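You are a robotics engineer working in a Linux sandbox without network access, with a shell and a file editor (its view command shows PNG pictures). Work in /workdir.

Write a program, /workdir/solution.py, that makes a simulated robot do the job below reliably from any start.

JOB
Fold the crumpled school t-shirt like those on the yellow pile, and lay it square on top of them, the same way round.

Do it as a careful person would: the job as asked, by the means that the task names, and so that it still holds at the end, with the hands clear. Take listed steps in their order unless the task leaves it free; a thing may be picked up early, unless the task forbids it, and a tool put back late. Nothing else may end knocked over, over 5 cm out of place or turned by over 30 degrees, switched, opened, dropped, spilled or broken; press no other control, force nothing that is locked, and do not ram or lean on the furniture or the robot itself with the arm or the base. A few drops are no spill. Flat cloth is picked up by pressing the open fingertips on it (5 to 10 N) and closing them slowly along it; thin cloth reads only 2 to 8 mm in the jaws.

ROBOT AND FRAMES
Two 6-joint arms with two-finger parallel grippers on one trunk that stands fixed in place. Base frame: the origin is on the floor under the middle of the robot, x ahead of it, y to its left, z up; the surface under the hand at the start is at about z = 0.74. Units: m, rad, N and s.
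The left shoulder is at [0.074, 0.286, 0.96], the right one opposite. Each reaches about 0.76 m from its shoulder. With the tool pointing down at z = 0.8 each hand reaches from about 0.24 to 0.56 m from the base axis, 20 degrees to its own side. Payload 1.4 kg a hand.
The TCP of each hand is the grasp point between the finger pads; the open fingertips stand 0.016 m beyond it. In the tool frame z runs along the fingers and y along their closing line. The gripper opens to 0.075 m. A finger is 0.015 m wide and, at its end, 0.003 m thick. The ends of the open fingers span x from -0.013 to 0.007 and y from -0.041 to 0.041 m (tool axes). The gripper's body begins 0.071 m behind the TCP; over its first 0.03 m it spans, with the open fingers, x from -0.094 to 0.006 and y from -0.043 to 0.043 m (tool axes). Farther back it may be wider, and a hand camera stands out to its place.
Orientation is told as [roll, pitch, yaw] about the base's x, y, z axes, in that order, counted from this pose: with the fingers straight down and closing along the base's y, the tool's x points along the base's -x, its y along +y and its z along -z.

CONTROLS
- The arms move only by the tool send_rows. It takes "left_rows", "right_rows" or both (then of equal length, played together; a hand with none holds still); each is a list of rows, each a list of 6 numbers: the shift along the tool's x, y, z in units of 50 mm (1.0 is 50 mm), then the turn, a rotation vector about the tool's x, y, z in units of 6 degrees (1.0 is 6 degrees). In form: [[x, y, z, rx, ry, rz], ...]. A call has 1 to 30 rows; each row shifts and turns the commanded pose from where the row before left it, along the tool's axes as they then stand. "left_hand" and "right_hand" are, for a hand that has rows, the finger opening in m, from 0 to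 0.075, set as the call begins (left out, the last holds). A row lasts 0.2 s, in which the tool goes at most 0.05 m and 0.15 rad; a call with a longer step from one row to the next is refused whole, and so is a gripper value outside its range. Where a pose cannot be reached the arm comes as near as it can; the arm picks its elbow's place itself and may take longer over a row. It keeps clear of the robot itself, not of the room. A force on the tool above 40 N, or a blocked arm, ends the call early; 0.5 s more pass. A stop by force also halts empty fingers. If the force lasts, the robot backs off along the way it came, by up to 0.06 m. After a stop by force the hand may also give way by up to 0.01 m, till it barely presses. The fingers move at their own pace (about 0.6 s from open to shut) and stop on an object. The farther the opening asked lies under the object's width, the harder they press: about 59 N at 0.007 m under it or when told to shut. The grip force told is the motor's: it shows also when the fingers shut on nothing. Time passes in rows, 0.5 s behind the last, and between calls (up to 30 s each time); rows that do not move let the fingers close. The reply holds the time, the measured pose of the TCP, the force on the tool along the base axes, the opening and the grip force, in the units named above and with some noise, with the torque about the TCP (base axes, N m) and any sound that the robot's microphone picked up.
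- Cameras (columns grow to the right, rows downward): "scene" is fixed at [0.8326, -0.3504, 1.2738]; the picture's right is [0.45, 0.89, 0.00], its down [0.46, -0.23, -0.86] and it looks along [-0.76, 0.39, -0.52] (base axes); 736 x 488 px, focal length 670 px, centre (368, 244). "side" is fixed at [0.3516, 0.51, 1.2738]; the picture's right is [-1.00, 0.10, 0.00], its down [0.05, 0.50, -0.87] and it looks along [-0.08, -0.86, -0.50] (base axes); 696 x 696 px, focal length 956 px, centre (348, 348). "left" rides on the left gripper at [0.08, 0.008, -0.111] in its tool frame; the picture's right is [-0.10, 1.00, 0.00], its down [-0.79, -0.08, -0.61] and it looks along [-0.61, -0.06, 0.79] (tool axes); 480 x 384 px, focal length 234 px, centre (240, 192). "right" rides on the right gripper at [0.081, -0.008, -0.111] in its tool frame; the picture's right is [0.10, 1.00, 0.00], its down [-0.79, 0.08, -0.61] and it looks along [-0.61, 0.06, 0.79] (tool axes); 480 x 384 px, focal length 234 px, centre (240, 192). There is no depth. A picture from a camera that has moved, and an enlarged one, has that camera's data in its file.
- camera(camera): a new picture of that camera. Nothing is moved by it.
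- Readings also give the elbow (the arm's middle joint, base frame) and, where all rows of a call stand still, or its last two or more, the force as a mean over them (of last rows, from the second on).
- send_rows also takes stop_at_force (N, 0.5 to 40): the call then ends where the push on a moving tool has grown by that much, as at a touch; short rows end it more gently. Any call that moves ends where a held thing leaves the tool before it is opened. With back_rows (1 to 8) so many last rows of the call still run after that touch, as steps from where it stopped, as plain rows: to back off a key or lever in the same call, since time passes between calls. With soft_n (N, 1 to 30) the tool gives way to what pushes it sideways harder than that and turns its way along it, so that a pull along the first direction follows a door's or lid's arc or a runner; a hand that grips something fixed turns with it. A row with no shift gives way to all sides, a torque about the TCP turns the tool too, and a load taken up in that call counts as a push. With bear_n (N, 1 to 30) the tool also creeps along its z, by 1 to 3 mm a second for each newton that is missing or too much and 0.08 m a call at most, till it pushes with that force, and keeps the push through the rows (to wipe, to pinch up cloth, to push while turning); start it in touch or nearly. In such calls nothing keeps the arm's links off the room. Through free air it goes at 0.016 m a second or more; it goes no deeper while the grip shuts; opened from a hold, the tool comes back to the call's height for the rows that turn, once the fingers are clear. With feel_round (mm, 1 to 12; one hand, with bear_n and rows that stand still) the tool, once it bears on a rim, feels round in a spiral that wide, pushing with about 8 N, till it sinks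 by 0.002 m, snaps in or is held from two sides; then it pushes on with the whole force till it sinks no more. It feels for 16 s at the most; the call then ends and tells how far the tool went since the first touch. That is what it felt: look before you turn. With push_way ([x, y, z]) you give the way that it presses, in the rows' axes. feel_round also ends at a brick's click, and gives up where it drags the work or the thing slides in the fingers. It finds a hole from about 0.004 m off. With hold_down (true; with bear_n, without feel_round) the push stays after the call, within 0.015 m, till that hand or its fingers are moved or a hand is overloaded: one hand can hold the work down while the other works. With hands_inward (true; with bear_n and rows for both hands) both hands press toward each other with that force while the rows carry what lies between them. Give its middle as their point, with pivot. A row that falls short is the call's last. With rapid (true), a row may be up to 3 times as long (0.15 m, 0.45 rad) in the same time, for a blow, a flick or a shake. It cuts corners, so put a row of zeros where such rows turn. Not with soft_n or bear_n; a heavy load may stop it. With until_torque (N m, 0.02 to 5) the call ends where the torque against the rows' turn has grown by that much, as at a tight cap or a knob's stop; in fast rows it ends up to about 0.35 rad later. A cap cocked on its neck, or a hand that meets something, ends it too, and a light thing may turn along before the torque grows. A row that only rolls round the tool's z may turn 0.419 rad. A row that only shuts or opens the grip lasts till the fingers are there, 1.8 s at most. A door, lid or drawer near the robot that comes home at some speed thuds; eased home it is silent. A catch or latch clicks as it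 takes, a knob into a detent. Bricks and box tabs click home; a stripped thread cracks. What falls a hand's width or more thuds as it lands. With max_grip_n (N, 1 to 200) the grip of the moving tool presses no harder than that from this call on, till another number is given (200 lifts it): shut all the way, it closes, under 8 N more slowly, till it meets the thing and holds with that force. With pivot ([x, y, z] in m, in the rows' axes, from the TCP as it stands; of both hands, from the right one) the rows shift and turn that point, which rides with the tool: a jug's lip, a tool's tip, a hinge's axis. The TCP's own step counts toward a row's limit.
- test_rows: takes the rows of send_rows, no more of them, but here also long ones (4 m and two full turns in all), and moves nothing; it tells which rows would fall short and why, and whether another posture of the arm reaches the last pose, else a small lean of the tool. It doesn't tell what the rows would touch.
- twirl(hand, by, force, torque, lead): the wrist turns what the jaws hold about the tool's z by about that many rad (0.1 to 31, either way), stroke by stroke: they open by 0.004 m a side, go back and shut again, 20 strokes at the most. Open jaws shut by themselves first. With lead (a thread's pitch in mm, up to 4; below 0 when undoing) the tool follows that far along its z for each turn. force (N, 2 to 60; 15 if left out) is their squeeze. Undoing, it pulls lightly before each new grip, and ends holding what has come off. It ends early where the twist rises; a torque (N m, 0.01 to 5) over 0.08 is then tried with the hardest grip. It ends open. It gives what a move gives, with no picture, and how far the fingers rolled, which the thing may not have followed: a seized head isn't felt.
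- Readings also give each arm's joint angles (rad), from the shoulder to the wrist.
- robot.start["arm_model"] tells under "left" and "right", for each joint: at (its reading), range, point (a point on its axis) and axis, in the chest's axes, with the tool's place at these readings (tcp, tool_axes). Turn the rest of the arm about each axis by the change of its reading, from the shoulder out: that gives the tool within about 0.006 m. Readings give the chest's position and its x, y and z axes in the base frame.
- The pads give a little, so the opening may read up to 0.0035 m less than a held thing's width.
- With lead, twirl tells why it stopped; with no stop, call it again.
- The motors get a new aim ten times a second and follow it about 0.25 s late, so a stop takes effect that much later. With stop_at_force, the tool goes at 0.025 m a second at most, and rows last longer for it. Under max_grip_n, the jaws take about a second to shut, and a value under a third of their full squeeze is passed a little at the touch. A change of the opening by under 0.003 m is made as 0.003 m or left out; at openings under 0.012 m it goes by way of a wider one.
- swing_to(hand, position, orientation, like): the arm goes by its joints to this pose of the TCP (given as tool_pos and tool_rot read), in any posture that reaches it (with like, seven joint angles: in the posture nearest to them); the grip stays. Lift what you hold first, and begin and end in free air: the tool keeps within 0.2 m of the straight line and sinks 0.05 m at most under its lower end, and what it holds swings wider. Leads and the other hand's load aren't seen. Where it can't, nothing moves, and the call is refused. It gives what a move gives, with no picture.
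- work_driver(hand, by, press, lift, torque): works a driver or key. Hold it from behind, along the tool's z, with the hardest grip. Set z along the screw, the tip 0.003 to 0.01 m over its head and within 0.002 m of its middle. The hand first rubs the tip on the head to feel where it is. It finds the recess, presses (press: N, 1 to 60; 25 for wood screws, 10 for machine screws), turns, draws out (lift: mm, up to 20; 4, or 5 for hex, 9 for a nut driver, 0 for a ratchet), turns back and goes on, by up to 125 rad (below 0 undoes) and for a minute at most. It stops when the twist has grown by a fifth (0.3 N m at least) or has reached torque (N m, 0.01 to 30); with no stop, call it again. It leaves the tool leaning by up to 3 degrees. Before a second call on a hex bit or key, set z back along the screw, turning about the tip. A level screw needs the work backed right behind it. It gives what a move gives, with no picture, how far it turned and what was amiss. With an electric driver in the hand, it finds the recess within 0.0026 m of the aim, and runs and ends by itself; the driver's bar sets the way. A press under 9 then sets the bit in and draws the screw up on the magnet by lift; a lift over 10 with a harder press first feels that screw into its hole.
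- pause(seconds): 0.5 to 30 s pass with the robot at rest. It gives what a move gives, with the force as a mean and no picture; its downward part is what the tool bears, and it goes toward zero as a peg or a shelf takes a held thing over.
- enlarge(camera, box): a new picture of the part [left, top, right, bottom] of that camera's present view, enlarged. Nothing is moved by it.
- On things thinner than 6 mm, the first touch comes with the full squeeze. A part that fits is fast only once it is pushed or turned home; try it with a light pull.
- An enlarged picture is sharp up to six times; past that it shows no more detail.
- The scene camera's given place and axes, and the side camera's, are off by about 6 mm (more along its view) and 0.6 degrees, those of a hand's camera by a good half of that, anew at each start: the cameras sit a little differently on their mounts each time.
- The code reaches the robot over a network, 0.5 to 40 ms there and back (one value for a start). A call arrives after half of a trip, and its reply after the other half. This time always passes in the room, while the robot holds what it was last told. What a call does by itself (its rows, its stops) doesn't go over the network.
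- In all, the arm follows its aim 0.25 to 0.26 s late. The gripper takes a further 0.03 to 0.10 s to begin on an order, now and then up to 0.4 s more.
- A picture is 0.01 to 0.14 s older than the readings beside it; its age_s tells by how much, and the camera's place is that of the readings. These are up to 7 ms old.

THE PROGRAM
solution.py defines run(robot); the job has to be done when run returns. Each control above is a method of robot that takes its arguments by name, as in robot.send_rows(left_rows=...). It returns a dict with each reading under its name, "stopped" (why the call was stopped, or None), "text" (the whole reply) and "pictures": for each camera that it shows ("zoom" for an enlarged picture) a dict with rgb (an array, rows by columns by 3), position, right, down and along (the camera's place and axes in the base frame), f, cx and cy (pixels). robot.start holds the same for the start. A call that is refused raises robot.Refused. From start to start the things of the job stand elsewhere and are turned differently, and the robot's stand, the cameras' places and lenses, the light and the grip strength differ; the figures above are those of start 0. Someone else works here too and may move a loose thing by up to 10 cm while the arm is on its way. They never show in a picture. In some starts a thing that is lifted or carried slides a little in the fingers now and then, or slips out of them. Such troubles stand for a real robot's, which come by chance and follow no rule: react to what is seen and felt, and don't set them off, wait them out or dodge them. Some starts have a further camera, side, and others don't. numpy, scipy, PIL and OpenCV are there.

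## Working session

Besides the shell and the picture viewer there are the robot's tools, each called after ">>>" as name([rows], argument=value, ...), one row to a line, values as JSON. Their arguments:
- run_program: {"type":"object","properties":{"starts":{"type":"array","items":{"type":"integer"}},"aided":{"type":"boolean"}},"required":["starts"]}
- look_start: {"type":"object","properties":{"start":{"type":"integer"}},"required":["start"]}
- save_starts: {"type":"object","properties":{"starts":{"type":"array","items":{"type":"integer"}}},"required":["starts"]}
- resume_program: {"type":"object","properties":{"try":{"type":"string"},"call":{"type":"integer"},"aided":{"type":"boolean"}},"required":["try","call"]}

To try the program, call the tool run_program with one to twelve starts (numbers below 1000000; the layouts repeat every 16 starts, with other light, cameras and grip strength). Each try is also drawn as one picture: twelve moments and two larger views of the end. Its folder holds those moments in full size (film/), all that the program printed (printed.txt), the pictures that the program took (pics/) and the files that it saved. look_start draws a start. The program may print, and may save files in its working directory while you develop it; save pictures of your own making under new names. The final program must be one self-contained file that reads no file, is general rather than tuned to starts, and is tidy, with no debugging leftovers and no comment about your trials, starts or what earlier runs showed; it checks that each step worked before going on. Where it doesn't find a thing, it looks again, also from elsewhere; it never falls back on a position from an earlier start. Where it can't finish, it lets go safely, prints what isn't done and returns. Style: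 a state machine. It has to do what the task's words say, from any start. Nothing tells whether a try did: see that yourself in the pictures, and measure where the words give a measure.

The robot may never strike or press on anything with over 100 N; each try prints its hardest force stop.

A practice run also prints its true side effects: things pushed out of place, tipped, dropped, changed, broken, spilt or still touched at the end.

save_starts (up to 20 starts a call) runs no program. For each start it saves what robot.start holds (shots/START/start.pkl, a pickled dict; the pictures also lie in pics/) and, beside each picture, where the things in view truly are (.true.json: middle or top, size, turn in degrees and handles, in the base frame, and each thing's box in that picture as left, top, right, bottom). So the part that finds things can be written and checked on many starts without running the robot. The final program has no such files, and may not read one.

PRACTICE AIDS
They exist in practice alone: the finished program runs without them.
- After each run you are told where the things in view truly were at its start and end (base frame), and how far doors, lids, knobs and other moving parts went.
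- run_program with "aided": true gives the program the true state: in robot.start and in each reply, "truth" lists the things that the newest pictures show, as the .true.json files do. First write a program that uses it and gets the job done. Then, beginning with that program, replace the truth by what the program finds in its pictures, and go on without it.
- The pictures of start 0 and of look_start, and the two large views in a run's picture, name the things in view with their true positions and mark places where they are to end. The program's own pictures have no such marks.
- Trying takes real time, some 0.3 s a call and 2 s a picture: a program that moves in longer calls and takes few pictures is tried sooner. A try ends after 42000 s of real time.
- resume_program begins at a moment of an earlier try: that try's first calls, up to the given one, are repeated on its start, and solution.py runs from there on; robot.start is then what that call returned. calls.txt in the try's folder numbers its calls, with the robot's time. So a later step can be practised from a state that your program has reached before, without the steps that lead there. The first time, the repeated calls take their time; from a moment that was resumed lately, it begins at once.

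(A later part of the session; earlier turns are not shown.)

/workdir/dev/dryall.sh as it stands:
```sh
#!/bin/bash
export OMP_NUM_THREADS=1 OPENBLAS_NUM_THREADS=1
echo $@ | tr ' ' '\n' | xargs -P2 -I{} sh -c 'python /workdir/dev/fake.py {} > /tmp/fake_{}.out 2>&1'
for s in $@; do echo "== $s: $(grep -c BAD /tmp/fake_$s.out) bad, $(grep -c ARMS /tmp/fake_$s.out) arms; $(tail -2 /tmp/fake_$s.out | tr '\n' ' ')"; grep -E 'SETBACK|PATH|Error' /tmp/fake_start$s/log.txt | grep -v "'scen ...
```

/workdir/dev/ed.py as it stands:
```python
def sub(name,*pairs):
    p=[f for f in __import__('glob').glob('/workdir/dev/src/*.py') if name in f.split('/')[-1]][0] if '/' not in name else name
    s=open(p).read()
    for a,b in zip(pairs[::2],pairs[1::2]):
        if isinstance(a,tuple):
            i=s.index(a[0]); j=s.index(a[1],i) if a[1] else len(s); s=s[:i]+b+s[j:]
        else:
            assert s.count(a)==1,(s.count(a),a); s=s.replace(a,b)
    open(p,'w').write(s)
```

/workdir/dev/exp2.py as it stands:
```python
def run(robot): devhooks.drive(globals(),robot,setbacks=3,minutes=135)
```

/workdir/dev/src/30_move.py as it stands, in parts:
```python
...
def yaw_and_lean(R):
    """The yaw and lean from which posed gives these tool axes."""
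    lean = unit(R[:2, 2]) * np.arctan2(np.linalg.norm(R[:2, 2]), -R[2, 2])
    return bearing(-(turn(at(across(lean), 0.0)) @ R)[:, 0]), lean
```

```bash
cd /workdir; cat dev/src/30_move.py
```

```text
# ---------------------------------------------------------------- moving

# The radius of gyration of the folded shirt.
GYRATION = 0.08
PARKED = {hand: np.array([0.25 * side, 0.0, 1.75, 1.35, 0.0, 0.0]) for hand, side in SIDE.items()}


class Setback(Exception):
    """A step did not work out; the job lets go and takes stock anew."""


class Hands:
    """Moves both arms along true fingertip poses and takes their pictures."""

    def __init__(self, robot):
        self.robot = robot
        self.arms = {hand: Arm(hand, robot.start) for hand in SIDE}
        self.lookouts, self.bundle, self.time = {}, None, 0.0

    def __getitem__(self, hand):
        return self.arms[hand]

    def send(self, aims, grip=None, touching=False, **options):
        """Play commanded poses, one a row, and check the hold; returns how many were played up to one that fell short."""
        length = len(next(iter(aims.values()))[0])
        for first in range(0, length, 30):
            call = dict(options)
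            for hand, (places, axes) in aims.items():
                arm = self.arms[hand]
                p = np.r_[[arm.aim[0]], places[first:first + 30]]
                R = np.r_[[arm.aim[1]], axes[first:first + 30]]
                shifts = np.einsum('nji,nj->ni', R[:-1], np.diff(p, axis=0)) / 0.05
                turns = Rotation.from_matrix(np.swapaxes(R[:-1], 1, 2) @ R[1:]).as_rotvec() / np.radians(6)
                call[hand + '_rows'] = np.hstack([shifts, turns]).tolist()
                if grip and hand in grip:
                    call[hand + '_hand'] = float(grip[hand])
                    arm.holding &= grip[hand] == 0
            try:
                reply = self.robot.send_rows(**call)
            except self.robot.Refused as refusal:
                raise Setback('a move was refused: %s' % refusal)
            self.time = reply['time']
            for hand, (places, axes) in aims.items():
                self.arms[hand].aim = places[:first + 30][-1], axes[:first + 30][-1]
            for arm in self.arms.values():
                arm.note(reply)
            short = re.search(r'row (\d+)', ' '.join(note for name, note in reply.items() if 'out of reach' in name))
            self.trace_call(call, reply)  # DEV
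            if short or reply['stopped'] or first + 30 >= length:
                for hand in aims:
                    self._follow(self.arms[hand], bool(short or reply['stopped']), touching)
            for arm in self.arms.values():
                if arm.holding and arm.width < 0.0006:
                    arm.holding = False
                    raise Setback('the shirt slipped from the fingers')
            if reply['stopped']:
                raise Setback('a move was stopped: %s' % reply['stopped'])
            if short:
                return first + int(short[1])
        return length

    @staticmethod
    def _follow(arm, cut_short, touching):
        """Keep the commanded pose in step with the robot's, which a stop or a push shifts."""
        if touching and not cut_short:
            arm.unsure = True
            return
        share = 1.0 if cut_short or arm.unsure else 0.4
        lag = Rotation.from_matrix(arm.read[1] @ arm.aim[1].T).as_rotvec()
        arm.aim = arm.aim[0] + share * (arm.read[0] - arm.aim[0]), turn(share * lag) @ arm.aim[1]
        arm.unsure = cut_short

    def play(self, aims, step=0.048, swing=0.145, hold=0, skips=4, **options):
        """Follow commanded poses, equally many for each hand, at an even pace; a few that fall short are skipped."""
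        paths, costs = {}, []
        for hand, (places, axes) in aims.items():
            aim = self.arms[hand].aim
            paths[hand] = places, turns = np.r_[[aim[0]], places], Rotation.from_matrix(np.r_[[aim[1]], axes])
            costs += [np.linalg.norm(np.diff(places, axis=0), axis=1) / step,
                      (turns[:-1].inv() * turns[1:]).magnitude() / swing]
        clock = np.r_[0, np.cumsum(np.max(costs, 0) + 1e-6)]
        ticks = np.r_[np.linspace(0, clock[-1], int(np.ceil(clock[-1])) + 1)[1:], [clock[-1]] * hold]
        rows = {hand: (np.stack([np.interp(ticks, clock, column) for column in places.T], -1), Slerp(clock, turns)(ticks).as_matrix())
                for hand, (places, turns) in paths.items()}
        done = self.send(rows, **options)
        if done < len(ticks) - hold:
            if not skips:
                raise Setback('a move fell short')
            onwards = min(done + 1, len(ticks) - 1)
            self.play({hand: (places[onwards:], axes[onwards:]) for hand, (places, axes) in rows.items()},
                      step, swing, hold, skips - 1, **options)

    def glide(self, paths, **options):
        """Follow true fingertip poses."""
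        self.play({hand: self.arms[hand].command(np.reshape(tips, (-1, 3)), np.reshape(axes, (-1, 3, 3)))
                   for hand, (tips, axes) in paths.items()}, **options)

    def stay(self, hands, rows=1, **options):
        self.send({hand: tuple(np.repeat(part[None], rows, 0) for part in self.arms[hand].aim) for hand in hands}, **options)

    def course(self, hand, points, turns, tilts, firm, other):
        """Fingertip poses from the present one through points; the tool is to turn and tilt as given."""
        pose = self.arms[hand].pose
        points = np.r_[[pose[0]], np.reshape(points, (-1, 3))]
        shares = np.linspace(0, 1, len(points))[1:]
        yaw, tilt = yaw_and_lean(pose[1])
        turns = np.r_[0, turns * shares if np.isscalar(turns) else turns]
        tilts = np.r_[[tilt], np.broadcast_to(tilts, (len(shares), 2))]
        marks = np.linspace(0, len(shares), 3 * len(shares) + 1)[1:]
        path = np.stack([np.interp(marks, np.arange(len(points)), column) for column in np.c_[points, turns, tilts].T], -1)
        return path[:, :3], self.arms[hand].axes_along(pose[1], path[:, :3], yaw + path[:, 3], path[:, 4:], firm, other)

    def carry(self, routes, turns=0.0, tilts=(0.0, 0.0), firm=0.3, leans=None, **options):
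        """Take the fingertips through points, turning the tools and tilting them from their leans, as far as the reach allows."""
        paths, order = {}, list(routes)
        for hand in order + order[:-1]:
            other = self.arms[OTHER[hand]]
            body = None if other.hand in routes else other.balls
            if other.hand in paths:
                body = balls(other.hand, other.solve(*paths[other.hand])[0])
            wanted = tilts + leans[hand] if leans else tilts
            paths[hand] = self.course(hand, routes[hand], turns, wanted, firm, body)
        self.glide(paths, **options)

    def hang(self, goals, shares=(0.05, 0.35, 0.75, 1), rises=(0.25, 0.6, 0.9, 1)):
        """Lift the shirt with both hands to two places, never drawing them farther apart than at either end."""
        tips = {hand: arm.tip for hand, arm in self.arms.items()}
        middle, line = (tips['left'] + tips['right']) / 2, (tips['left'] - tips['right'])[:2]
        new_middle, new_line = (goals['left'] + goals['right']) / 2, (goals['left'] - goals['right'])[:2]
        swing = wrap(bearing(new_line) - np.pi / 2) - wrap(bearing(line) - np.pi / 2)
        shares, rises = np.array(shares), np.array(rises)
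        halves = (np.linalg.norm(line) * (1 - shares) + np.linalg.norm(new_line) * shares) / 2
        centres = middle[:2] + shares[:, None] * (new_middle - middle)[:2]
        offsets = halves[:, None] * heading(bearing(line) + shares * swing)
        self.carry({hand: at(centres + side * offsets, tips[hand][2] + rises * (goals[hand][2] - tips[hand][2]))
                    for hand, side in SIDE.items()}, swing * shares, firm=0.05)

    def lay_crease(self, routes, out, tilt=0.6, leans=None):
        """Bring a held crease down along routes, tilt it outwards, and leave it with a stroke that lays its ridge flat."""
        tilts = -out * np.minimum(np.linspace(0, tilt + 0.2, len(routes['left'])), tilt)[:, None]
        self.carry(routes, tilts=tilts, firm=6, leans=leans, step=0.04)
        self.stay(routes, grip={hand: 0.025 for hand in routes}, touching=True)
        self.carry({hand: route[-1] + at(np.outer([0.02, 0.025], out), [0.012, 0.09]) for hand, route in routes.items()},
                   tilts=tilts[-1], firm=2, leans=leans, step=0.04)

    def stretch(self, longest):
        """Draw the hands apart step by step till the cloth holds them back; returns the length between them."""
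        left, right = self.arms['left'], self.arms['right']
        line = unit(left.tip - right.tip)
        lag = 0.0
        while lag < 0.014 and np.linalg.norm(left.tip - right.tip) < longest:
            self.carry({hand: self.arms[hand].pose[0] + 0.018 * side * line for hand, side in SIDE.items()}, touching=True)
            lag = (left.aim[0] - left.read[0] - right.aim[0] + right.read[0]) @ line
        left.unsure = right.unsure = False
        return np.linalg.norm(left.tip - right.tip) - 0.3 * lag

    def travel(self, goals, **options):
        """Go by the joints to joint angles, on the shortest of several ways that keeps the arms clear."""
        now = {hand: arm.joints for hand, arm in self.arms.items()}
        last = {**now, **goals}
        free = [hand for hand in SIDE if not self.arms[hand].holding]
        parked = {**now, **{hand: PARKED[hand] for hand in free}}

        def aside(posture, swing, lift):
            return {hand: q + np.array([swing * SIDE[hand], -lift, 0, lift / 2, 0, 0]) * (hand in free)
                    for hand, q in posture.items()}

        def legs(one, two):
            return [[two]] + [[{**one, hand: two[hand]}, two] for hand in SIDE]

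        plans = legs(now, last) + [out + back for out in legs(now, parked) for back in legs(parked, last)]
        for detour in ((0.15, 0), (0.4, 0), (0, 0.25), (0.3, 0.25)):
            leave, come = aside(now, *detour), aside(last, *detour)
            plans += [[leave, last], [come, last], [leave, come, last]]
        cost, aims = min((self._passage([now] + plan) for plan in plans), key=cheapest)
        if cost > 9:  # DEV
            self.trace('travel cost', round(cost, 1))  # DEV
        self.play({hand: aim for hand, aim in aims.items() if hand in goals or np.ptp(aim[0], axis=0).max() > 0.01},
                  step=0.07, swing=0.26, rapid=True, **options)

    def _passage(self, postures):
        """The cost of going through postures of both arms without sinking low, and the commanded poses on the way."""
        shares, aims, ways, faults = np.linspace(0, 1, 17)[:, None], {}, {}, 0
        for hand, arm in self.arms.items():
            q = np.concatenate([one[hand] + shares * (two[hand] - one[hand]) for one, two in zip(postures, postures[1:])])
            places, axes = forward(hand, q)[:2]
            places[:, 2] = np.maximum(places[:, 2], min(places[0, 2], places[-1, 2], TABLE + 0.18))
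            aims[hand], (ways[hand], inside) = (places[1:], axes[1:]), inverse(hand, places, axes)
            faults += shortfall(np.minimum(own_gap(hand, ways[hand], arm.relief), inside / 10), 0.002)
        gaps = gap_between(*(balls(hand, ways[hand]) for hand in SIDE))
        length = np.abs(np.diff(np.hstack(list(ways.values())), axis=0)).max(1).sum()
        return length + 1500 * (faults + shortfall(gaps, CLEARANCE)) + 100 * shortfall(gaps, 0.025), aims

    def stand_aside(self, hands):
        """Park empty hands high up before their own shoulders."""
        self.rise(hands)
        self.travel({hand: PARKED[hand] for hand in hands})

    def rise(self, hands, height=TABLE + 0.11, **options):
        """Lift hands straight out of the cloth."""
        low = [hand for hand in hands if self.arms[hand].pose[0][2] < height - 0.01]
        if low:
            self.carry({hand: at(self.arms[hand].pose[0], height) for hand in low}, **options)

    def let_go(self, hands, opening=0.03):
        if hands:
            self.stay(hands, grip={hand: opening for hand in hands}, touching=True)
            self.rise(hands)

    def view(self, hand):
        view = View(hand, self.robot.camera(camera=hand)['pictures'][hand], self.arms)
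        if self.arms[hand].white is not None:
            view.classify(self.arms[hand].white)
        return view

    def _lookouts(self, hand):
        """Many high postures of an arm, with the place and axes of its camera."""
        if hand not in self.lookouts:
            q = np.random.default_rng(0).uniform([-1.1, -0.5, 0.6, 0.9, -0.6, -1.95], [1.1, 0.9, 1.9, 1.46, 0.6, 1.95],
                                                 (9000, 6))
            p, R = forward(hand, q)[:2]
            good = (p[:, 2] > TABLE + 0.2) & (R[:, 2, 2] < -0.7) & (np.abs(p[:, 1]) < 0.66)
            good &= own_gap(hand, q, self.arms[hand].relief) > 0.02
            side = SIDE[hand]
            axes = np.array([[-0.1 * side, 0.995, 0], [-0.785, -0.079 * side, -0.615], [-0.612, -0.061 * side, 0.789]])
            self.lookouts[hand] = q[good], p[good] + R[good] @ HAND_CAMERA, axes @ np.swapaxes(R[good], 1, 2)
        return self.lookouts[hand]

    def _best_lookout(self, hand, points, known, other, taken, focus):
        """The posture whose picture adds the most to what is known of these points, and shows all those in focus."""
        def gain(shown):
            return np.maximum(shown - known, 0).mean(1) + 0.3 * shown[:, focus].min(1, initial=1)

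        q, places, axes = self._lookouts(hand)
        rays = points - places[:, None]
        local = rays @ np.swapaxes(axes, 1, 2)
        cells = np.clip(local[..., :2] / np.maximum(local[..., 2:], 1e-3) * [SIDE[hand], 1] * 50 + 60, 0, 119).astype(int)
        clear = np.zeros((120, 120), np.uint8)
        clear[23:98, 13:108] = 1
        cv2.fillPoly(clear, [(GRIPPER_OUTLINE * 50 + 60).astype(np.int32)], 0)
        quality = grown(clear, -3)[cells[..., 1], cells[..., 0]] * (0.4 - 0.6 * unit(rays)[..., 2] ** 3)
        effort = np.abs(q - self.arms[hand].joints).max(1)
        for view in taken:
            effort += 10 * (np.linalg.norm(places - view.lens.position, axis=1) < 0.1)
        order = np.argsort(0.03 * effort - gain(quality))[:150]
        ways, room = unit(rays[order]), other - places[order, None]
        hidden = (np.linalg.norm(np.cross(ways[:, :, None], room[:, None]), axis=-1) < BALLS[:, 4] + 0.025).any(-1)
        quality = quality[order] * ~hidden
        score = gain(quality) - 0.03 * effort[order]
        score += 10 * np.minimum(gap_between(balls(hand, q[order]), other) - 0.04, 0)
        return q[order[np.argmax(score)]], quality[np.argmax(score)]

    def look(self, points, hands=tuple(SIDE), rounds=3, least=1):
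        """Views from empty hands that together show these points; where several are asked for, each shows their middle."""
        self.rise(hands)
        known, views = np.zeros(len(points)), []
        focus = np.linalg.norm(points - points.mean(0), axis=1) < 0.08 * (least > 1)
        for _ in range(rounds):
            goals, expected = {}, known
            for hand in sorted(hands, key=lambda name: -SIDE[name] * points[:, 1].mean()):
                other = OTHER[hand]
                if other in goals:
                    body = balls(other, goals[other])
                elif other in hands:
                    body = balls(other, PARKED[other])
                else:
                    body = self.arms[other].balls
                goals[hand], quality = self._best_lookout(hand, points, 0.8 * expected, body, views, focus)
                expected = np.maximum(expected, quality)
            self.travel(goals, grip={hand: OPEN for hand in hands}, hold=3)
            for view in map(self.view, hands):
                views.append(view)
                shown = ndimage.map_coordinates(view.clear, view.lens.project(points)[:, ::-1].T, order=0)
                known = np.maximum(known, shown * (0.4 - 0.6 * unit(points - view.lens.position)[:, 2] ** 3))
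            if (known > 0.45).mean() >= 0.97 and len(views) >= least:
                break
        self.bundle.add(views)
        return views

    def pinch_poses(self, hand, spot, closing, slant, goal, turning, onwards):
        """Tool axes that reach a spot with level fingertips, their joint angles (as read, then true) and costs; the best first.

        The tool is to turn by so much on its way to a goal, or else to go onwards by a list of (shift, tilt).
        """
        yaws = np.radians(np.arange(0, 360, 15)) + bearing(closing)
        yaws, leans = (a.ravel() for a in np.meshgrid(yaws, np.radians(np.arange(-45, 46, 5))))
        R = posed(yaws, heading(yaws) * leans[:, None])
        cost = 1.5 * leans ** 2 + (wrap(yaws + np.pi / 2 - bearing(closing), np.pi) / slant) ** 2
        useful = (cost < 20) & (inverse(hand, at(spot, TABLE + 0.05), R)[1] > -0.3)
        R, cost = R[useful], cost[useful]
        shifts, tilts = map(np.array, zip((0 * UP, (0, 0)), (0.07 * UP, (0, 0)), *onwards))
        tips, axes = at(spot, TABLE) + shifts, turn(at(-across(tilts), 0.0)) @ R[:, None]
        q, slack = self.arms[hand].solve(tips, axes)
        base = shoulder_axis(hand)[:2]
        roll = q[:, 0, 5] - turning + (0 if goal is None else bearing(goal[:2] - base) - bearing(spot - base))
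        cost += 0.05 * (q[:, 0, 5] ** 2 + roll ** 2) + 5 * np.maximum(np.abs(roll) - 1.9, 0) - 4 * np.clip(slack, -0.5, 0).sum(1)
        order = np.argsort(cost)
        order = order[slack[order, :2].min(1) > 0][:40]
        true = inverse(hand, tips - axes[order] @ FINGERTIP, axes[order])[0]
        return R[order], np.concatenate([q[order], true], 1), cost[order]

    def choose(self, grips, slant=0.6, goals=None, turning=0.0, onwards=()):
        """The best (spot, tool axes) for one or both hands at their (spot, way inwards), and the cost."""
        axes, joints, costs = zip(*(self.pinch_poses(hand, spot, across(inward), slant, goals and goals[hand], turning, onwards)
                                    for hand, (spot, inward) in grips.items()))
        total = costs[0]
        if len(grips) > 1:
            one, two = grips
            gaps = gap_between(balls(one, joints[0][:, None]), balls(two, joints[1][None]))
            total = costs[0][:, None] + costs[1] + 120 * np.maximum(0.032 - gaps.min(-1), 0)
            total[gaps[..., :2].min(-1) < CLEARANCE] = np.inf
        if not np.isfinite(total).any():
            return None, np.inf
        picks = np.unravel_index(total.argmin(), total.shape)
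        return {hand: (grips[hand][0], own[pick]) for hand, own, pick in zip(grips, axes, picks)}, total.min()

    def press(self, grasps, opening, force, z=TABLE, top=0.025):
        """Bring open fingertips over each (spot, axes), and press them on the cloth."""
        self.rise(list(grasps), z + 0.07)
        above = {hand: self.arms[hand].solve(at(spot, z + 0.07), R)[0] for hand, (spot, R) in grasps.items()}
        idle = [hand for hand in SIDE if hand not in grasps and not self.arms[hand].holding]
        if idle:
            above[idle[0]] = PARKED[idle[0]]
        self.travel(above, grip={hand: opening for hand in grasps})
        self.bear(grasps, force, z, top)

    def bear(self, grasps, force, z, top):
        """Come down from the top of the cloth to a height, and bear on it till the push shows."""
        self.glide({hand: ([at(spot, z + top), at(spot, z + 0.004)], [R, R]) for hand, (spot, R) in grasps.items()},
                   step=0.025, touching=True)
        for _ in range(3):
            self.stay(grasps, 2, bear_n=force, touching=True)
            if min(self.arms[hand].push for hand in grasps) > 0.6 * force:
                break
        for hand in grasps:
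            arm = self.arms[hand]
            arm.aim = at(arm.aim[0], arm.read[0][2] - 0.001 * force), arm.aim[1]

    def pinch(self, grasps, centre, opening=0.04, top=0.025):
        """Press open fingertips on the cloth and close them along it; an empty hand tries again, harder and farther in."""
        if grasps is None:
            raise Setback('the shirt is out of reach')
        self.press(grasps, opening, 6, TABLE, top)
        for last in (False, True):
            self.stay(grasps, grip={hand: 0.0 for hand in grasps}, max_grip_n=50, touching=True)
            for hand in grasps:
                self.arms[hand].holding = self.arms[hand].width > 0.0008
            grasps = {hand: (spot + 0.007 * unit(centre - spot), R) for hand, (spot, R) in grasps.items() if not self.arms[hand].holding}
            if not grasps:
                return
            if last:
                raise Setback('the fingers shut on nothing')
            self.glide({hand: (at(spot, TABLE + top), R) for hand, (spot, R) in grasps.items()}, hold=2,
                       grip={hand: opening for hand in grasps})
            self.bear(grasps, 9, TABLE, top)

    def level_axes(self, hand, tips, turns, left):
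        """Tool axes that keep both fingertips level through as many points as they can, turning so; and their cost.

        It costs what is given in left to stop at a point.
        """
        yaws, leans = np.radians(np.arange(0, 360, 10))[:, None, None] + turns[:, None], np.radians(np.arange(-48, 49, 4))
        R = posed(yaws + 0 * leans, heading(yaws) * leans[:, None])
        q, slack = self.arms[hand].solve(tips[:, None], R)
        slack[:, 0] = np.minimum(slack[:, 0], self.arms[hand].solve(tips[0] + 0.06 * UP, R[:, 0])[1])
        costs = np.where(slack > 0, 0.5 * leans ** 2 + 0.03 * q[..., 5] ** 2 + 2 * np.maximum(0.1 - slack, 0), np.inf)
        totals = np.maximum.accumulate(costs.min(2), 1) + left
        yaw, last = np.unravel_index(totals.argmin(), totals.shape)
        return R[yaw, np.arange(len(tips)), costs[yaw].argmin(1)][:last + 1], totals.min()

    def shove(self, frames, z, force):
        """Press one open hand on the packet and slide it through frames; returns the last that the hand gets to."""
        turns, options = np.unwrap([frames[0].angle_to(frame) for frame in frames]), []
        left = np.linalg.norm([frames[-1].origin - frame.origin for frame in frames], axis=1) + 0.1 * np.abs(turns[-1] - turns)
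        shift = frames[0].local(frames[-1].origin)
        lever = -GYRATION ** 2 * turns[-1] * across(shift) / (shift @ shift + 1e-5)
        for hand, offset in itertools.product(SIDE, (0, 0.02, 0.04, 0.06)):
            hold = np.clip(lever + offset * unit(frames[-1].local(shoulder_axis(hand))), (-0.065, -0.042), (0.05, 0.042))
            tips = at([frame.place(hold) for frame in frames], z)
            stops = 10 * left + (left > 0) + 2 * (left > 0.8 * left[0]) + offset * (3 + 60 * (left[0] - left))
            axes, cost = self.level_axes(hand, tips, turns, stops)
            options.append((cost, hand, tips[:len(axes)], axes))
        cost, hand, tips, axes = min(options, key=cheapest)
        self.trace('shove', hand, round(cost, 2), len(tips), len(frames), np.r_[yaw_and_lean(axes[0])], np.r_[yaw_and_lean(axes[-1])], 'hold', frames[0].local(tips[0]), tips[-1], round(turns[-1], 2), shift)  # DEV
        if len(tips) < 2:
            raise Setback('the folded shirt is out of reach')
        self.press({hand: (tips[0, :2], axes[0])}, OPEN, force, z, 0.035)
        sunk = self.arms[hand].pose[0][2] - z
        self.glide({hand: (tips[1:] + sunk * UP, axes[1:])}, step=0.03, swing=0.12, bear_n=force, touching=True)
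        self.rise([hand], z + 0.11, firm=2)
        return frames[len(tips) - 1]


def shortfall(gaps, wanted):
    """By how much the gaps on a way fall below what is wanted, and below those at its ends."""
    return max(min(wanted, gaps[0], gaps[-1]) - gaps.min(), 0)


def yaw_and_lean(R):
    """The yaw and lean from which posed gives these tool axes."""
    lean = unit(R[:2, 2]) * np.arctan2(np.linalg.norm(R[:2, 2]), -R[2, 2])
    return bearing(-(turn(at(across(lean), 0.0)) @ R)[:, 0]), lean
```

```bash
cd /workdir; cat dev/devhooks.py; cat dev/build.py; sed -n 262,284p dev/src/50_job.py
```

```text
import time, pickle, os, numpy as np, cv2
from PIL import Image
np.set_printoptions(precision=3, suppress=True, linewidth=220)
class Link:
    """counts calls, keeps the newest truth"""
    def __init__(s, robot, n=0):
        s.boxes={}; s.robot=robot; s.start=robot.start; s.Refused=robot.Refused; s.n=n; s.truth=None; s.last=None; s.t=robot.start.get('time',0); s.t0=time.time()
    def __getattr__(s,name):
        if name.startswith('__'): raise AttributeError(name)
        f=getattr(s.robot,name)
        def g(**k):
            t=time.time(); r=f(**k); s.n+=1; s.last=r if 'left_tool_pos' in r else s.last; s.real=time.time()-t
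            s.dt=r.get('time',s.t)-s.t; s.t=r.get('time',s.t)
            for x in r.get('truth') or []:
                if 'neck' in x: s.truth=x
                elif x.get('name','').startswith('folded'): s.boxes[round(x['centre'][2],2)]=x['centre'][:2]+[x['yaw']]
            return r
        return g
def log(*a):
    with open('log.txt','a') as f: print(*a,file=f)
def trace(self,*a):
    r=getattr(self,'robot',None) or self.hands.robot
    log(f'[{r.n} {r.t:.0f}s {time.time()-r.t0:.0f}]',*a)
def trace_call(self,call,reply):
    r=self.robot
    notes=[(k,v) for k,v in reply.items() if isinstance(v,str) and k!='text']
    s=' | '.join(f"{h[0]} n{len(call[h+'_rows'])} tip{self.arms[h].tip} lag{((self.arms[h].read[0]-self.arms[h].aim[0])*1000).round(0)} F{reply[h+'_force']} w{reply[h+'_width']}" for h in ('left','right') if h+'_rows' in call)
    log(f'   {r.n} {r.t:.1f}s dt{r.dt:.1f} real{r.real:.0f}',s,[k for k in call if not k.endswith('_rows')],notes or '')
def picture(chart,marks=(),mask=None,lines=()):
    im=np.clip(chart.colour*215,0,255).astype('u1'); g=chart.grid
    im=np.ascontiguousarray(im)
    m=chart.cloth if mask is None else mask
    cs=cv2.findContours(m.astype('u1'),cv2.RETR_LIST,cv2.CHAIN_APPROX_NONE)[0]
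    cv2.drawContours(im,cs,-1,(255,255,255),1)
    for L,c in lines: cv2.polylines(im,[np.round(g.index(L)[:,::-1]).astype('i4')],True,c,1)
    for p,c in marks: cv2.circle(im,tuple(int(v) for v in g.index(p)[::-1]),3,c,-1)
    return np.ascontiguousarray(im[::-1,::-1])
def keep(self,name,chart,marks=(),mask=None,lines=()):
    r=self.hands.robot; marks=[(p,(255,0,255)) for p in marks]; t=r.truth
    if t:
        marks+=[(p,c) for p,c in zip(t['own_corners']+[t['neck']],[(255,0,0),(255,90,0),(0,0,255),(0,160,255),(0,0,0)])]
        trace(self,name,'truth',t['own_corners'],t['neck'],t['lies_open'],t['top_z'],r.boxes)
    im=picture(chart,marks,mask,lines)
    cv2.putText(im,f'{os.path.basename(os.getcwd()).split("start")[-1]}:{r.n} {name}',(3,13),0,0.45,(0,255,0),1)
    Image.fromarray(im).save(f'm{r.n:04d}_{name}.png')
    views=[w.lens.__dict__|{'rgb':w.rgb,'clear':np.packbits(w.clear),'white':self.hands[w.lens.hand].white} for w in chart.views]
    if views: pickle.dump(dict(views=views,low=chart.grid.low,shape=chart.grid.shape,cell=chart.grid.cell,truth=t),open(f'm{r.n:04d}_{name}.pkl','wb'))
def snap(self,name):
    """enlarged views of the fixed cameras round the low hands"""
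    r=self.hands.robot; tips=np.array([a.tip for a in self.hands.arms.values() if a.holding] or [np.r_[self.cloth.centre,0.76]]); c3=tips.mean(0); c3[2]=(c3[2]+0.74)/2
    for c in ('scene','side'):
        try:
            p=r.camera(camera=c)['pictures'][c]; im=np.asarray(p['rgb']); d=c3-np.array(p['position']); z=d@p['along']
            u,v,h=p['cx']+p['f']*(d@p['right'])/z,p['cy']+p['f']*(d@p['down'])/z,p['f']*0.27/z
            box=[int(max(u-h,0)),int(max(v-h*0.75,0)),int(min(u+h,im.shape[1])),int(min(v+h*0.75,im.shape[0]))]
            Image.fromarray(im).crop(box).resize((640,480),Image.LANCZOS).save(f's{r.n:04d}_{name}_{c}.jpg')
        except Exception as e: log('snap',e)
def zoom(self,name,c3,half=0.17):
    r=self.hands.robot; p=r.camera(camera='scene')['pictures']['scene']; im=np.asarray(p['rgb']); d=np.array(c3)-np.array(p['position']); z=d@p['along']
    u,v,h=p['cx']+p['f']*(d@p['right'])/z,p['cy']+p['f']*(d@p['down'])/z,p['f']*half/z
    try:
        q=r.enlarge(camera='scene',box=[int(max(u-h,0)),int(max(v-h*0.75,0)),int(min(u+h,im.shape[1])),int(min(v+h*0.75,im.shape[0]))])['pictures']['zoom']
        Image.fromarray(np.asarray(q['rgb'])).resize((640,480),Image.LANCZOS).save(f's{r.n:04d}_{name}_scene.jpg')
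    except Exception as e: log('zoom',e)
def install(ns):
    ns['Job'].zoom=zoom
    ns['Job'].snap=snap
    ns['Hands'].trace=trace; ns['Hands'].trace_call=trace_call; ns['Job'].trace=trace; ns['Job'].keep=keep
import glob, traceback, zlib, io
LATE=('take_stock','second_side','roll','stage','stack','square_up')
def load(ns,f):
    class U(pickle.Unpickler):
        def find_class(s,m,n): return ns[n] if n in ns and m not in('numpy','builtins','collections') and isinstance(ns[n],type) else super().find_class(m,n)
    job,name,n,truth=U(io.BytesIO(zlib.decompress(open(f,'rb').read()))).load()
    if job.cloth:
        for v in job.cloth.chart.views+list(getattr(job,'views',[])): v.classify(job.hands[v.lens.hand].white)
    return job,name,n,truth
def drive(ns, robot, first=None, limit=90, setbacks=3, minutes=999, stop=(), prep=None, late=25):
    """runs the state machine, pickling the job before each state; picks a pickle up again when resumed"""
    link=Link(robot); job=None
    if robot.start.get('time',0)>0.01:
        for f in sorted(glob.glob('/workdir/runs/*/state_*.key'),reverse=True):
            k=pickle.load(open(f,'rb'))
            if abs(k['time']-robot.start['time'])<0.6 and all(np.allclose(k[h],robot.start.get(h+'_tool_pos',k[h]),atol=0.002) for h in('left','right')):
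                job,name,link.n,link.truth=load(ns,f[:-4]+'.z'); job.hands.robot=link; log('resumed',f,robot.start['time']); break
        if job is None: print('no state'); return
    else: job=ns['Job'](link); name='survey'
    if prep: first=prep(job) or first
    state=getattr(job,first or name); n=0; seen=[]
    while state and n<limit and not (n and state.__name__ in stop):
        used=(time.time()-link.t0)/60
        if used>minutes+(late if state.__name__ in LATE else 0): break
        n+=1; trace(job,'STATE',state.__name__); seen.append(state.__name__)
        try: dump(ns,job,state.__name__,link)
        except Exception: log(traceback.format_exc())
        try: state=state()
        except (ns['Setback'],ValueError,IndexError,TypeError) as e:
            if not isinstance(e,ns['Setback']): log(traceback.format_exc())
            setbacks-=1; trace(job,'SETBACK',state.__name__,e); seen.append('!'); state=job.recover
            if setbacks<0: break
        except Exception:
            log(traceback.format_exc()); print(traceback.format_exc()[-300:]); break
    dump(ns,job,state.__name__ if state else 'end',link)
    if state is None:
        try: job.finish(); zoom(job,'end',np.r_[job.pile.origin,job.pile.top])
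        except Exception: log(traceback.format_exc())
    trace(job,'END',state and state.__name__,job.undone); log('PATH',' '.join(x for x in seen if x!='take_stock')); print(state and state.__name__,job.undone); return job
def dump(ns,job,name,link):
    if not link.last: return
    import sys,types,copy,copyreg
    mod=ns['__name__']; old=sys.modules.get(mod); fake=types.ModuleType(mod); fake.__dict__.update(ns); sys.modules[mod]=fake
    r=job.hands.robot; job.hands.robot=None; lo=job.hands.lookouts; job.hands.lookouts={}
    class P(pickle.Pickler):
        def reducer_override(s,o):
            if type(o).__name__=='View': return (copyreg.__newobj__,(type(o),),{k:o.__dict__[k] for k in('lens','rgb','clear')})
            if type(o).__name__=='Grid': return (ns['Grid'],(o.low,o.low+(np.array(o.shape)-0.5)*o.cell,o.cell))
            return NotImplemented
    try:
        b=io.BytesIO(); P(b).dump((job,name,link.n,link.truth)); open(f'state_{link.n:04d}_{name}.z','wb').write(zlib.compress(b.getvalue(),1))
        pickle.dump({'time':link.last['time'],**{h:link.last[h+'_tool_pos'] for h in('left','right')}},open(f'state_{link.n:04d}_{name}.key','wb'))
    finally:
        job.hands.robot=r; job.hands.lookouts=lo
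        if old is None: del sys.modules[mod]
        else: sys.modules[mod]=old
#!/usr/bin/env python3
"""build.py [final] [exp.py]: concatenates src into solution.py"""
import sys,glob,re
src=''.join(open(f).read().rstrip('\n')+'\n\n' for f in sorted(glob.glob('/workdir/dev/src/*.py'))).rstrip('\n')+'\n'
if 'final' in sys.argv:
    src=''.join(l for l in src.splitlines(True) if not l.rstrip().endswith('# DEV'))
else:
    src+="\nimport sys; sys.path.insert(0,'/workdir/dev')\nimport devhooks; devhooks.install(globals())\n"
    for a in sys.argv[1:]: src+=open(a).read()
open('/workdir/solution.py','w').write(src)
compile(src,'solution.py','exec')
        hands.hang({hand: route[0] for hand, route in
                    self.spread_site(0.48)[0].routes(abreast([(-0.17, 0.48)], self.lay_sign * apart)).items()})
        self.span = hands.stretch(0.52) - 0.012
        self.trace('taut', round(self.span, 3))  # DEV
        return self.span

    def spread(self):
        """Hold the shirt up taut by two corners; if they are no farther apart than those of the hem, lay it as by those."""
        self.side = self.lay_sign
        return self.lay_flat if self.hold_taut() < 2 * HEM[1] + 0.005 else self.lay_down

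    def lay_down(self):
        """Draw the shirt down on the table from both hands, with its lowest part trailing."""
        site, routes = self.spread_site(self.span)
        self.trace('spread', round(self.span, 3), site.origin, site.way)  # DEV
        self.hands.carry(routes, firm=0.05)
        return self.leave(routes, site.place(box((-0.2, 0.24), (-self.span / 2 - 0.03, self.span / 2 + 0.03))), False)

    def leave(self, routes, outline, by_hem):
        """Let go at the ends of the routes, and look at the shirt where it should lie."""
        self.ends, self.lay_sign, self.by_hem = np.array([route[-1, :2] for route in routes.values()]), 1, by_hem
        self.hands.let_go(list(SIDE))
        self.see_shirt(points_in(outline))
```

```bash
cd /workdir; python - <<'E'
import sys; sys.path.insert(0,'dev')
from ed import sub
sub('50_job', """                    options.append((cost + effort, side, site, routes, grasps))
""", """                    steep = sum(max(np.linalg.norm(yaw_and_lean(R)[1]) - 0.5, 0) for _, R in (grasps or {}).values())
                    options.append((cost + effort + 15 * steep, side, site, routes, grasps))
""")
E
python dev/build.py dev/exp2.py; nproc; time dev/dryall.sh 0 8; grep -hE "first|grasps|lay site" /tmp/fake_start0/log.txt /tmp/fake_start8/log.txt | cut -c1-300; grep ARMS /tmp/fake_8.out
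```

```text
2
== 0: 0 bad, 0 arms; None None robot time 218 cpu 45 
PATH survey take_tip start_afresh trail trail try_span lay_down take_corners spread lay_down take_hem lay_flat first_side second_side roll stage stage stack square_up square_up
== 8: 0 bad, 1 arms; None None robot time 209 cpu 48 
PATH survey take_tip start_afresh trail trail try_span lay_down take_corners spread lay_down take_hem lay_flat first_side second_side roll stage stage stack square_up square_up
[78 98s 25] lay site [0.27 0.05] [ 0.94  -0.342] 0.28
[85 112s 26] STATE first_side
[85 112s 32] first [(np.float64(19.1), 1, array([0.585, 0.11 ]), -140), (np.float64(17.3), 1, array([0.57 , 0.065]), -130), (np.float64(15.4), -1, array([0.51, 0.2 ]), -120), (np.float64(13.6), -1, array([0.45 , 0.185]), -110)]
[85 112s 32]   grasps [('left', array([ 0.263, -0.039]), array([-0.352, -0.082,  0.03 ])), ('right', array([ 0.592, -0.159]), array([-0.09 ,  0.348, -0.031]))]
[96 130s 34] first truth [[0.505, -0.04500000000000004, 0.74], [0.49787473442727104, 0.04596308979505842, 0.74], [0.40666358622424736, 0.03498270113514852, 0.74], [0.3433762341637442, 0.02059353233481416, 0.74]] [0.3750199101939958, 0.02778811673498134, 0.74] 0 0 {}
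PATH survey take_tip start_afresh trail trail try_span lay_down take_corners spread lay_down take_hem lay_flat first_side second_side roll stage stage stack square_up square_up
[76 97s 25] lay site [0.255 0.005] [0.985 0.174] 0.35
[83 111s 27] STATE first_side
[83 111s 35] first [(np.float64(15.4), 1, array([ 0.45 , -0.145]), 110), (np.float64(17.6), 1, array([ 0.495, -0.145]), 120), (np.float64(13.7), -1, array([ 0.285, -0.085]), 20), (np.float64(19.7), -1, array([ 0.66, -0.07]), 150), (np.float64(21.2), -1, array([0.435, 0.245]), -100), (np.float64(24.8
[83 111s 35]   grasps [('right', array([ 0.294, -0.076]), array([0.177, 0.   , 0.   ])), ('left', array([ 0.639, -0.014]), array([-0.085,  0.783, -0.067]))]
[94 128s 37] first truth [[0.555, 0.10499999999999998, 0.74], [0.5478747344272711, 0.19596308979505844, 0.74], [0.4566635862242474, 0.18498270113514853, 0.74], [0.39337623416374423, 0.17059353233481417, 0.74]] [0.4250199101939958, 0.17778811673498135, 0.74] 0 0 {}
PATH survey take_tip start_afresh trail trail try_span lay_down take_corners spread lay_down take_hem lay_flat first_side second_side roll stage stage stack square_up square_up
ARMS 155.1 0.0
real	0m49.653s
user	1m27.980s
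sys	0m6.294s
```

```bash
cd /workdir; cat dev/src/10_arm.py
```

```text
import collections
import copy
import itertools
import re

import cv2
import numpy as np
from scipy import ndimage, optimize
from scipy.spatial import distance
from scipy.spatial.transform import Rotation, Slerp

# ---------------------------------------------------------------- the arms

TABLE = 0.74
SIDE = {'left': 1.0, 'right': -1.0}
OTHER = {'left': 'right', 'right': 'left'}
UP = np.array([0.0, 0.0, 1.0])
DOWN = np.diag([-1.0, 1.0, -1.0])
UPPER, FORE, FORE_BEND, WRIST, HAND, HAND_OFFSET = 0.264, 0.2522, 0.240, 0.0739, 0.1665, 0.0436
LIMITS = np.array([[-2.0, -1.536, 0.0, -1.536, -1.536, -2.059], [2.0, 2.059, 2.75, 1.536, 1.536, 2.059]])
FINGERTIP = np.array([-0.003, 0.0, 0.016])
HAND_CAMERA = np.array([0.08, 0.0, -0.111])
SHELF = np.array([[-0.15, -0.445, 0.79], [0.172, 0.445, 0.872]])
OPEN = 0.075
# Spheres round the arm: link (the tool, the wrist, the forearm, the upper arm), centre in its axes, radius.
BALLS = np.array([(0, x, side * y, z, radius) for x, y, z, radius in (
    (-0.02, 0.014, 0.02, 0.008), (0.005, 0.041, 0.01, 0.007), (-0.008, 0.067, -0.053, 0.007), (-0.087, 0.06, -0.06, 0.007),
    (-0.045, 0.022, -0.075, 0.028)) for side in (1, -1)] + [(link, x, 0, z, radius) for link, x, z, radius in (
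        (0, -0.099, -0.08, 0.007), (0, -0.046, -0.143, 0.031), (0, -0.047, -0.172, 0.033), (0, 0.005, -0.122, 0.013),
        (0, 0.033, -0.119, 0.013), (0, 0.061, -0.117, 0.013), (0, 0.087, -0.117, 0.018),
        (1, -0.068, 0.081, 0.035), (1, -0.067, 0.049, 0.032), (1, -0.005, 0.015, 0.047),
        (2, -0.007, 0.252, 0.048), (2, 0, 0.206, 0.038), (2, -0.01, 0.155, 0.033), (2, -0.012, 0.11, 0.03),
        (2, -0.045, 0.036, 0.077), (2, -0.019, 0, 0.065), (3, 0.011, 0.22, 0.044), (3, 0.015, 0.155, 0.033),
        (3, 0, 0.105, 0.041), (3, 0, 0.04, 0.048), (3, -0.008, -0.022, 0.062))])
FINGERS, GRIPPER, WHOLE_HAND, UPPER_ARM = slice(4), slice(17), slice(20), slice(26, None)
CLEARANCE = 0.008
# Spread of the arm's errors: six joint zeros, the wrist's give under the gripper's weight, the camera's mount.
ERROR_SPREAD = np.r_[np.radians([0.5, 0.25, 0.25, 2.7, 1.5, 2.1, 0.45]), [0.003] * 3, np.radians([0.28] * 3)]
MID_REACH = np.array([0.45, 0.3, 0.9])


def unit(v):
    v = np.asarray(v, float)
    return v / np.maximum(np.linalg.norm(v, axis=-1, keepdims=True), 1e-9)


def dot(a, b):
    return (a * b).sum(-1)


def heading(angle):
    return np.stack([np.cos(angle), np.sin(angle)], -1)


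def bearing(v):
    return np.arctan2(v[..., 1], v[..., 0])


def across(v):
    return np.stack([-v[..., 1], v[..., 0]], -1)


def wrap(angle, period=2 * np.pi):
    return (angle + period / 2) % period - period / 2


def at(xy, z):
    xy = np.asarray(xy, float)[..., :2]
    return np.concatenate([xy, np.broadcast_to(np.asarray(z, float), xy.shape[:-1])[..., None]], -1)


def turn(vector):
    vector = np.asarray(vector, float)
    return Rotation.from_rotvec(vector.reshape(-1, 3)).as_matrix().reshape(vector.shape + (3,))


def shoulder_axis(hand):
    return np.array([0.06, 0.3 * SIDE[hand], 0.96])


def posed(yaw, lean=(0.0, 0.0)):
    """Fingers down and turned by yaw, then swung by the length of lean towards its direction."""
    yaw = np.asarray(yaw, float)
    return turn(at(-across(np.asarray(lean, float)), 0.0)) @ turn(yaw[..., None] * UP) @ DOWN


def forward(hand, q):
    """Tool place and axes for joint angles, with the joints' places and axes."""
    out, side = at(heading(q[..., 0]), 0.0), at(across(heading(q[..., 0])), 0.0)

    def link(angle):
        return np.sin(angle)[..., None] * out + np.cos(angle)[..., None] * UP

    pitch = q[..., 1:4].sum(-1)
    base = shoulder_axis(hand) + 0 * out
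    shoulder = base + 0.02 * out
    elbow = shoulder + UPPER * link(q[..., 1])
    wrist = elbow + FORE * link(q[..., 1] + q[..., 2] - FORE_BEND)
    centre = wrist + WRIST * link(pitch)
    hinge = link(pitch + np.pi / 2)
    z = np.cos(q[..., 4:5]) * link(pitch) + np.sin(q[..., 4:5]) * side
    x = np.cos(q[..., 5:6]) * hinge + np.sin(q[..., 5:6]) * np.cross(z, hinge)
    places = np.stack([base, shoulder, elbow, wrist, centre, centre], -2)
    axes = np.stack([UP + 0 * out, side, side, side, hinge, z], -2)
    return centre + HAND * z + HAND_OFFSET * x, np.stack([x, np.cross(z, x), z], -1), places, axes


def inverse(hand, p, R):
    """Joint angles for a tool pose, and how far they stay inside the arm's range."""
    x, z = R[..., 0], R[..., 2]
    w = p - HAND * z - HAND_OFFSET * x - shoulder_axis(hand)
    swing = bearing(w)
    out, side = at(heading(swing), 0.0), at(across(heading(swing)), 0.0)
    pitch = wrap(np.arctan2(dot(z, out), z[..., 2]) - 2.2) + 2.2
    r = np.hypot(w[..., 0], w[..., 1]) - 0.02 - WRIST * np.sin(pitch)
    h = w[..., 2] - WRIST * np.cos(pitch)
    span = np.hypot(r, h)
    bend = np.arccos(np.clip((span ** 2 - UPPER ** 2 - FORE ** 2) / (2 * UPPER * FORE), -1, 1))
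    shoulder = np.arctan2(r, h) - np.arctan2(FORE * np.sin(bend), UPPER + FORE * np.cos(bend))
    hinge = np.cos(pitch)[..., None] * out - np.sin(pitch)[..., None] * UP
    q = np.stack([swing, shoulder, bend + FORE_BEND, pitch - shoulder - bend - FORE_BEND,
                  np.arcsin(np.clip(dot(z, side), -1, 1)), np.arctan2(dot(np.cross(hinge, x), z), dot(hinge, x))], -1)
    inside = np.minimum(q - LIMITS[0], LIMITS[1] - q).min(-1)
    return q, np.minimum(inside, 10 * (UPPER + FORE - span))


def balls(hand, q):
    """Centres of the spheres that enclose the arm."""
    p, R, places, axes = forward(hand, q)
    parts, side = [p[..., None, :] + BALLS[GRIPPER, 1:4] @ np.swapaxes(R, -1, -2)], axes[..., 1:2, :]
    for link in (1, 2, 3):
        start, own = places[..., 4 - link, None, :], BALLS[BALLS[:, 0] == link]
        way = unit(places[..., 5 - link, None, :] - start)
        parts.append(start + own[:, 1:2] * np.cross(side, way) + own[:, 3:4] * way)
    return np.concatenate(parts, -2)


def gap_between(one, two, these=slice(None), those=slice(None)):
    """The least distance between these spheres of one arm and those of another."""
    one, two = one[..., these, :].astype(np.float32), two[..., those, :].astype(np.float32)
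    squares = dot(one, one)[..., None] + dot(two, two)[..., None, :] - 2 * one @ np.swapaxes(two, -1, -2)
    return ((np.sqrt(np.abs(squares)) - BALLS[those, 4].astype(np.float32)).min(-1) - BALLS[these, 4]).min(-1)


def own_gap(hand, q, relief):
    """Least distance of the hand from the shelf, the mast, its own upper arm, and what a map of heights holds."""
    centres = balls(hand, q)
    near, size = centres[..., WHOLE_HAND, :], BALLS[WHOLE_HAND, 4]
    shelf = np.linalg.norm(np.maximum(np.maximum(SHELF[0] - near, near - SHELF[1]), 0), axis=-1) - size
    mast = np.linalg.norm(centres[..., :2] - [-0.03, 0.0], axis=-1) - BALLS[:, 4] - 0.03
    ground = near[..., 2] - size - ROOM.sample(relief, near, 0) - 0.004
    ground[..., FINGERS] += 0.06
    arm = gap_between(centres, centres, GRIPPER, UPPER_ARM)
    return np.minimum(np.minimum(shelf.min(-1), mast.min(-1)), np.minimum(ground.min(-1), arm))


def shelf_distance(xy):
    return np.linalg.norm(np.maximum(np.maximum(SHELF[0, :2] - xy, xy - SHELF[1, :2]), 0), axis=-1)


def strain(hand, tips):
    """How hard fingertip places are for a hand: nothing when they are easy, and steeply rising beyond its reach."""
    radius, height = np.linalg.norm(tips[..., :2] - shoulder_axis(hand)[:2], axis=-1), tips[..., 2] - TABLE
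    farthest = np.interp(height, [0, 0.05, 0.1, 0.3, 0.45, 0.6], [0.68, 0.72, 0.75, 0.76, 0.72, 0.62])
    faults = (radius - farthest, np.interp(height, [0.3, 0.5], [0.18, 0.225]) - radius,
              np.interp(height, [0.1, 0.3], [0.065, 0.035]) - shelf_distance(tips[..., :2]))
    return (radius - np.clip(radius, 0.3, 0.5)) ** 2 + 10 * np.maximum(faults, 0).sum(0)


def crowding(tips):
    """How near each hand's fingertips come to the line of the other arm."""
    total = 0
    for hand in SIDE:
        base = shoulder_axis(hand)[:2]
        arm, other = tips[hand][..., :2] - base, tips[OTHER[hand]][..., :2] - base
        gap = np.linalg.norm(other - arm * np.clip(dot(other, arm) / dot(arm, arm), 0, 1)[..., None], axis=-1)
        total = total + 15 * np.maximum(0.22 - gap, 0) ** 2
    return total


def route_strain(tips):
    """How hard it is for both hands to go through their places together."""
    return (crowding(tips) + sum(strain(hand, places) for hand, places in tips.items())).sum(-1)


def crease_strain(ends, leans=(-0.14, -0.1, -0.05, 0, 0.05, 0.1, 0.14)):
    """How hard it is to pinch the ends of a crease, where the wrists may stand off along it only, by these lengths."""
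    total = route_strain(ends)
    for hand, tip in ends.items():
        reach, away = tip[..., :2] - shoulder_axis(hand)[:2], unit(tip - ends[OTHER[hand]])[..., :2]
        costs = [5 * np.maximum(np.linalg.norm(reach + lean * away, axis=-1) - 0.47, 0) + 12 * lean ** 2 for lean in leans]
        total = total + np.min(costs, 0).sum(-1)
    return total


def joint_effects(hand, p, R):
    """How an error of each joint, and the wrist's give, shift and turn the tool."""
    _, _, places, axes = forward(hand, inverse(hand, p, R)[0])
    effects = np.concatenate([np.cross(axes, p[..., None, :] - places), axes], -1)
    lever = places[..., 4, :] + 0.047 * R[..., 2] - places[..., 3, :]
    torque = dot(axes[..., 3, :], np.cross(lever, -11.8 * UP))
    return np.concatenate([effects, effects[..., 3:4, :] * torque[..., None, None]], -2)


def error_basis(hand, p, R):
    """How each of the arm's errors shifts and turns the tool (or its camera); at mid reach its place reads true."""
    joints = joint_effects(hand, p, R)
    joints[..., :3] -= joint_effects(hand, MID_REACH * [1, SIDE[hand], 1], DOWN)[:, :3]
    tool = np.swapaxes(R, -1, -2)
    mount = np.concatenate([np.concatenate([tool, 0 * tool], -1),
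                            np.concatenate([np.cross(tool, -(R @ HAND_CAMERA)[..., None, :]), tool], -1)], -2)
    return np.swapaxes(np.concatenate([joints, mount], -2), -1, -2)


class Arm:
    """One arm: its commanded pose, and the map between poses as read and true fingertip poses."""

    def __init__(self, hand, reading):
        self.hand = hand
        self.errors = np.zeros(len(ERROR_SPREAD))
        self.note(reading)
        self.aim = self.read
        self.unsure = True
        self.holding = False
        self.white = None
        self.relief = np.full(ROOM.shape, TABLE)

    def note(self, reading):
        angles = reading[self.hand + '_tool_rot']
        self.read = np.array(reading[self.hand + '_tool_pos']), Rotation.from_euler('xyz', angles).as_matrix() @ DOWN
        self.width, self.push = reading[self.hand + '_width'], reading[self.hand + '_force'][2]

    def _offset(self, p, R):
        return error_basis(self.hand, p, R)[..., :7] @ self.errors[:7]

    def true(self, p, R):
        d = self._offset(p, R)
        R = turn(d[..., 3:]) @ R
        return p + d[..., :3] + R @ FINGERTIP, R

    def command(self, tip, R):
        p = tip - R @ FINGERTIP
        aim = p, R
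        for _ in range(2):
            d = self._offset(*aim)
            aim = p - d[..., :3], turn(-d[..., 3:]) @ R
        return aim

    def solve(self, tip, R):
        """Joint angles for true fingertip poses and their slack: below zero a pose cannot be taken."""
        tip, R = np.broadcast_arrays(tip[..., None], R)
        q, inside = inverse(self.hand, *self.command(tip[..., 0], R))
        inside = np.minimum(inside, LIMITS[1, 3] - q[..., 3] - 0.06 / np.maximum(q[..., 2] - FORE_BEND, 0.25))
        return q, np.minimum(inside - 0.05, 10 * own_gap(self.hand, q, self.relief))

    @property
    def pose(self):
        return self.true(*self.aim)

    @property
    def tip(self):
        return self.true(*self.read)[0]

    @property
    def joints(self):
        return inverse(self.hand, *self.aim)[0]

    @property
    def balls(self):
        return balls(self.hand, self.joints)

    def axes_along(self, first, tips, yaws, tilts, firm, other):
        """Tool axes for a path: in reach, clear of the other arm, steady, near these yaws and tilts."""
        leans, shares = np.radians(np.r_[-20:91:10, -15:31:15, -15:31:15]), np.repeat([0, 0.5, 1], [12, 4, 4])
        outward = unit(tips[:, :2] - shoulder_axis(self.hand)[:2])
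        turns = np.repeat(np.radians(np.arange(-120, 121, 15)), len(leans))
        leans = np.tile(shares[:, None] * tilts[:, None] + leans[:, None] * outward[:, None], (len(turns) // len(leans), 1))
        options = posed(yaws[:, None] + turns, leans)
        joints, slack = self.solve(tips[:, None], options)
        costs = 100 * np.maximum(0.02 - slack, 0) + 0.3 * ((leans - tilts[:, None]) ** 2).sum(-1) + firm * turns ** 2
        if other is not None:
            near = slack > -0.05
            gaps = gap_between(balls(self.hand, joints[near]), np.broadcast_to(other, (len(tips),) + other.shape[-2:])[near.nonzero()[0]])
            costs[near] += 10 * np.maximum(0.025 - gaps, 0) + 300 * np.maximum(CLEARANCE - gaps, 0)
        totals, before, choices = np.zeros(1), self.solve(tips[0], first)[0][None], []
        for q, cost in zip(joints, costs):
            steps = totals[:, None] + distance.cdist(before[:, 3:], q[:, 3:], 'sqeuclidean')
            choices.append(steps.argmin(0))
            totals, before = steps.min(0) + cost, q
        picks = [totals.argmin()]
        for choice in choices[:0:-1]:
            picks.append(choice[picks[-1]])
        return options[np.arange(len(tips)), picks[::-1]]
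```

```bash
cd /workdir; echo 'def run(robot): devhooks.drive(globals(),robot,setbacks=4,minutes=165)' > dev/exp2.py; python dev/build.py dev/exp2.py; rm -rf dev/src_v8; cp -r dev/src dev/src_v8; df -h /workdir | tail -1
```

```text
/dev/vda        252G   11G   71G  13% /
```

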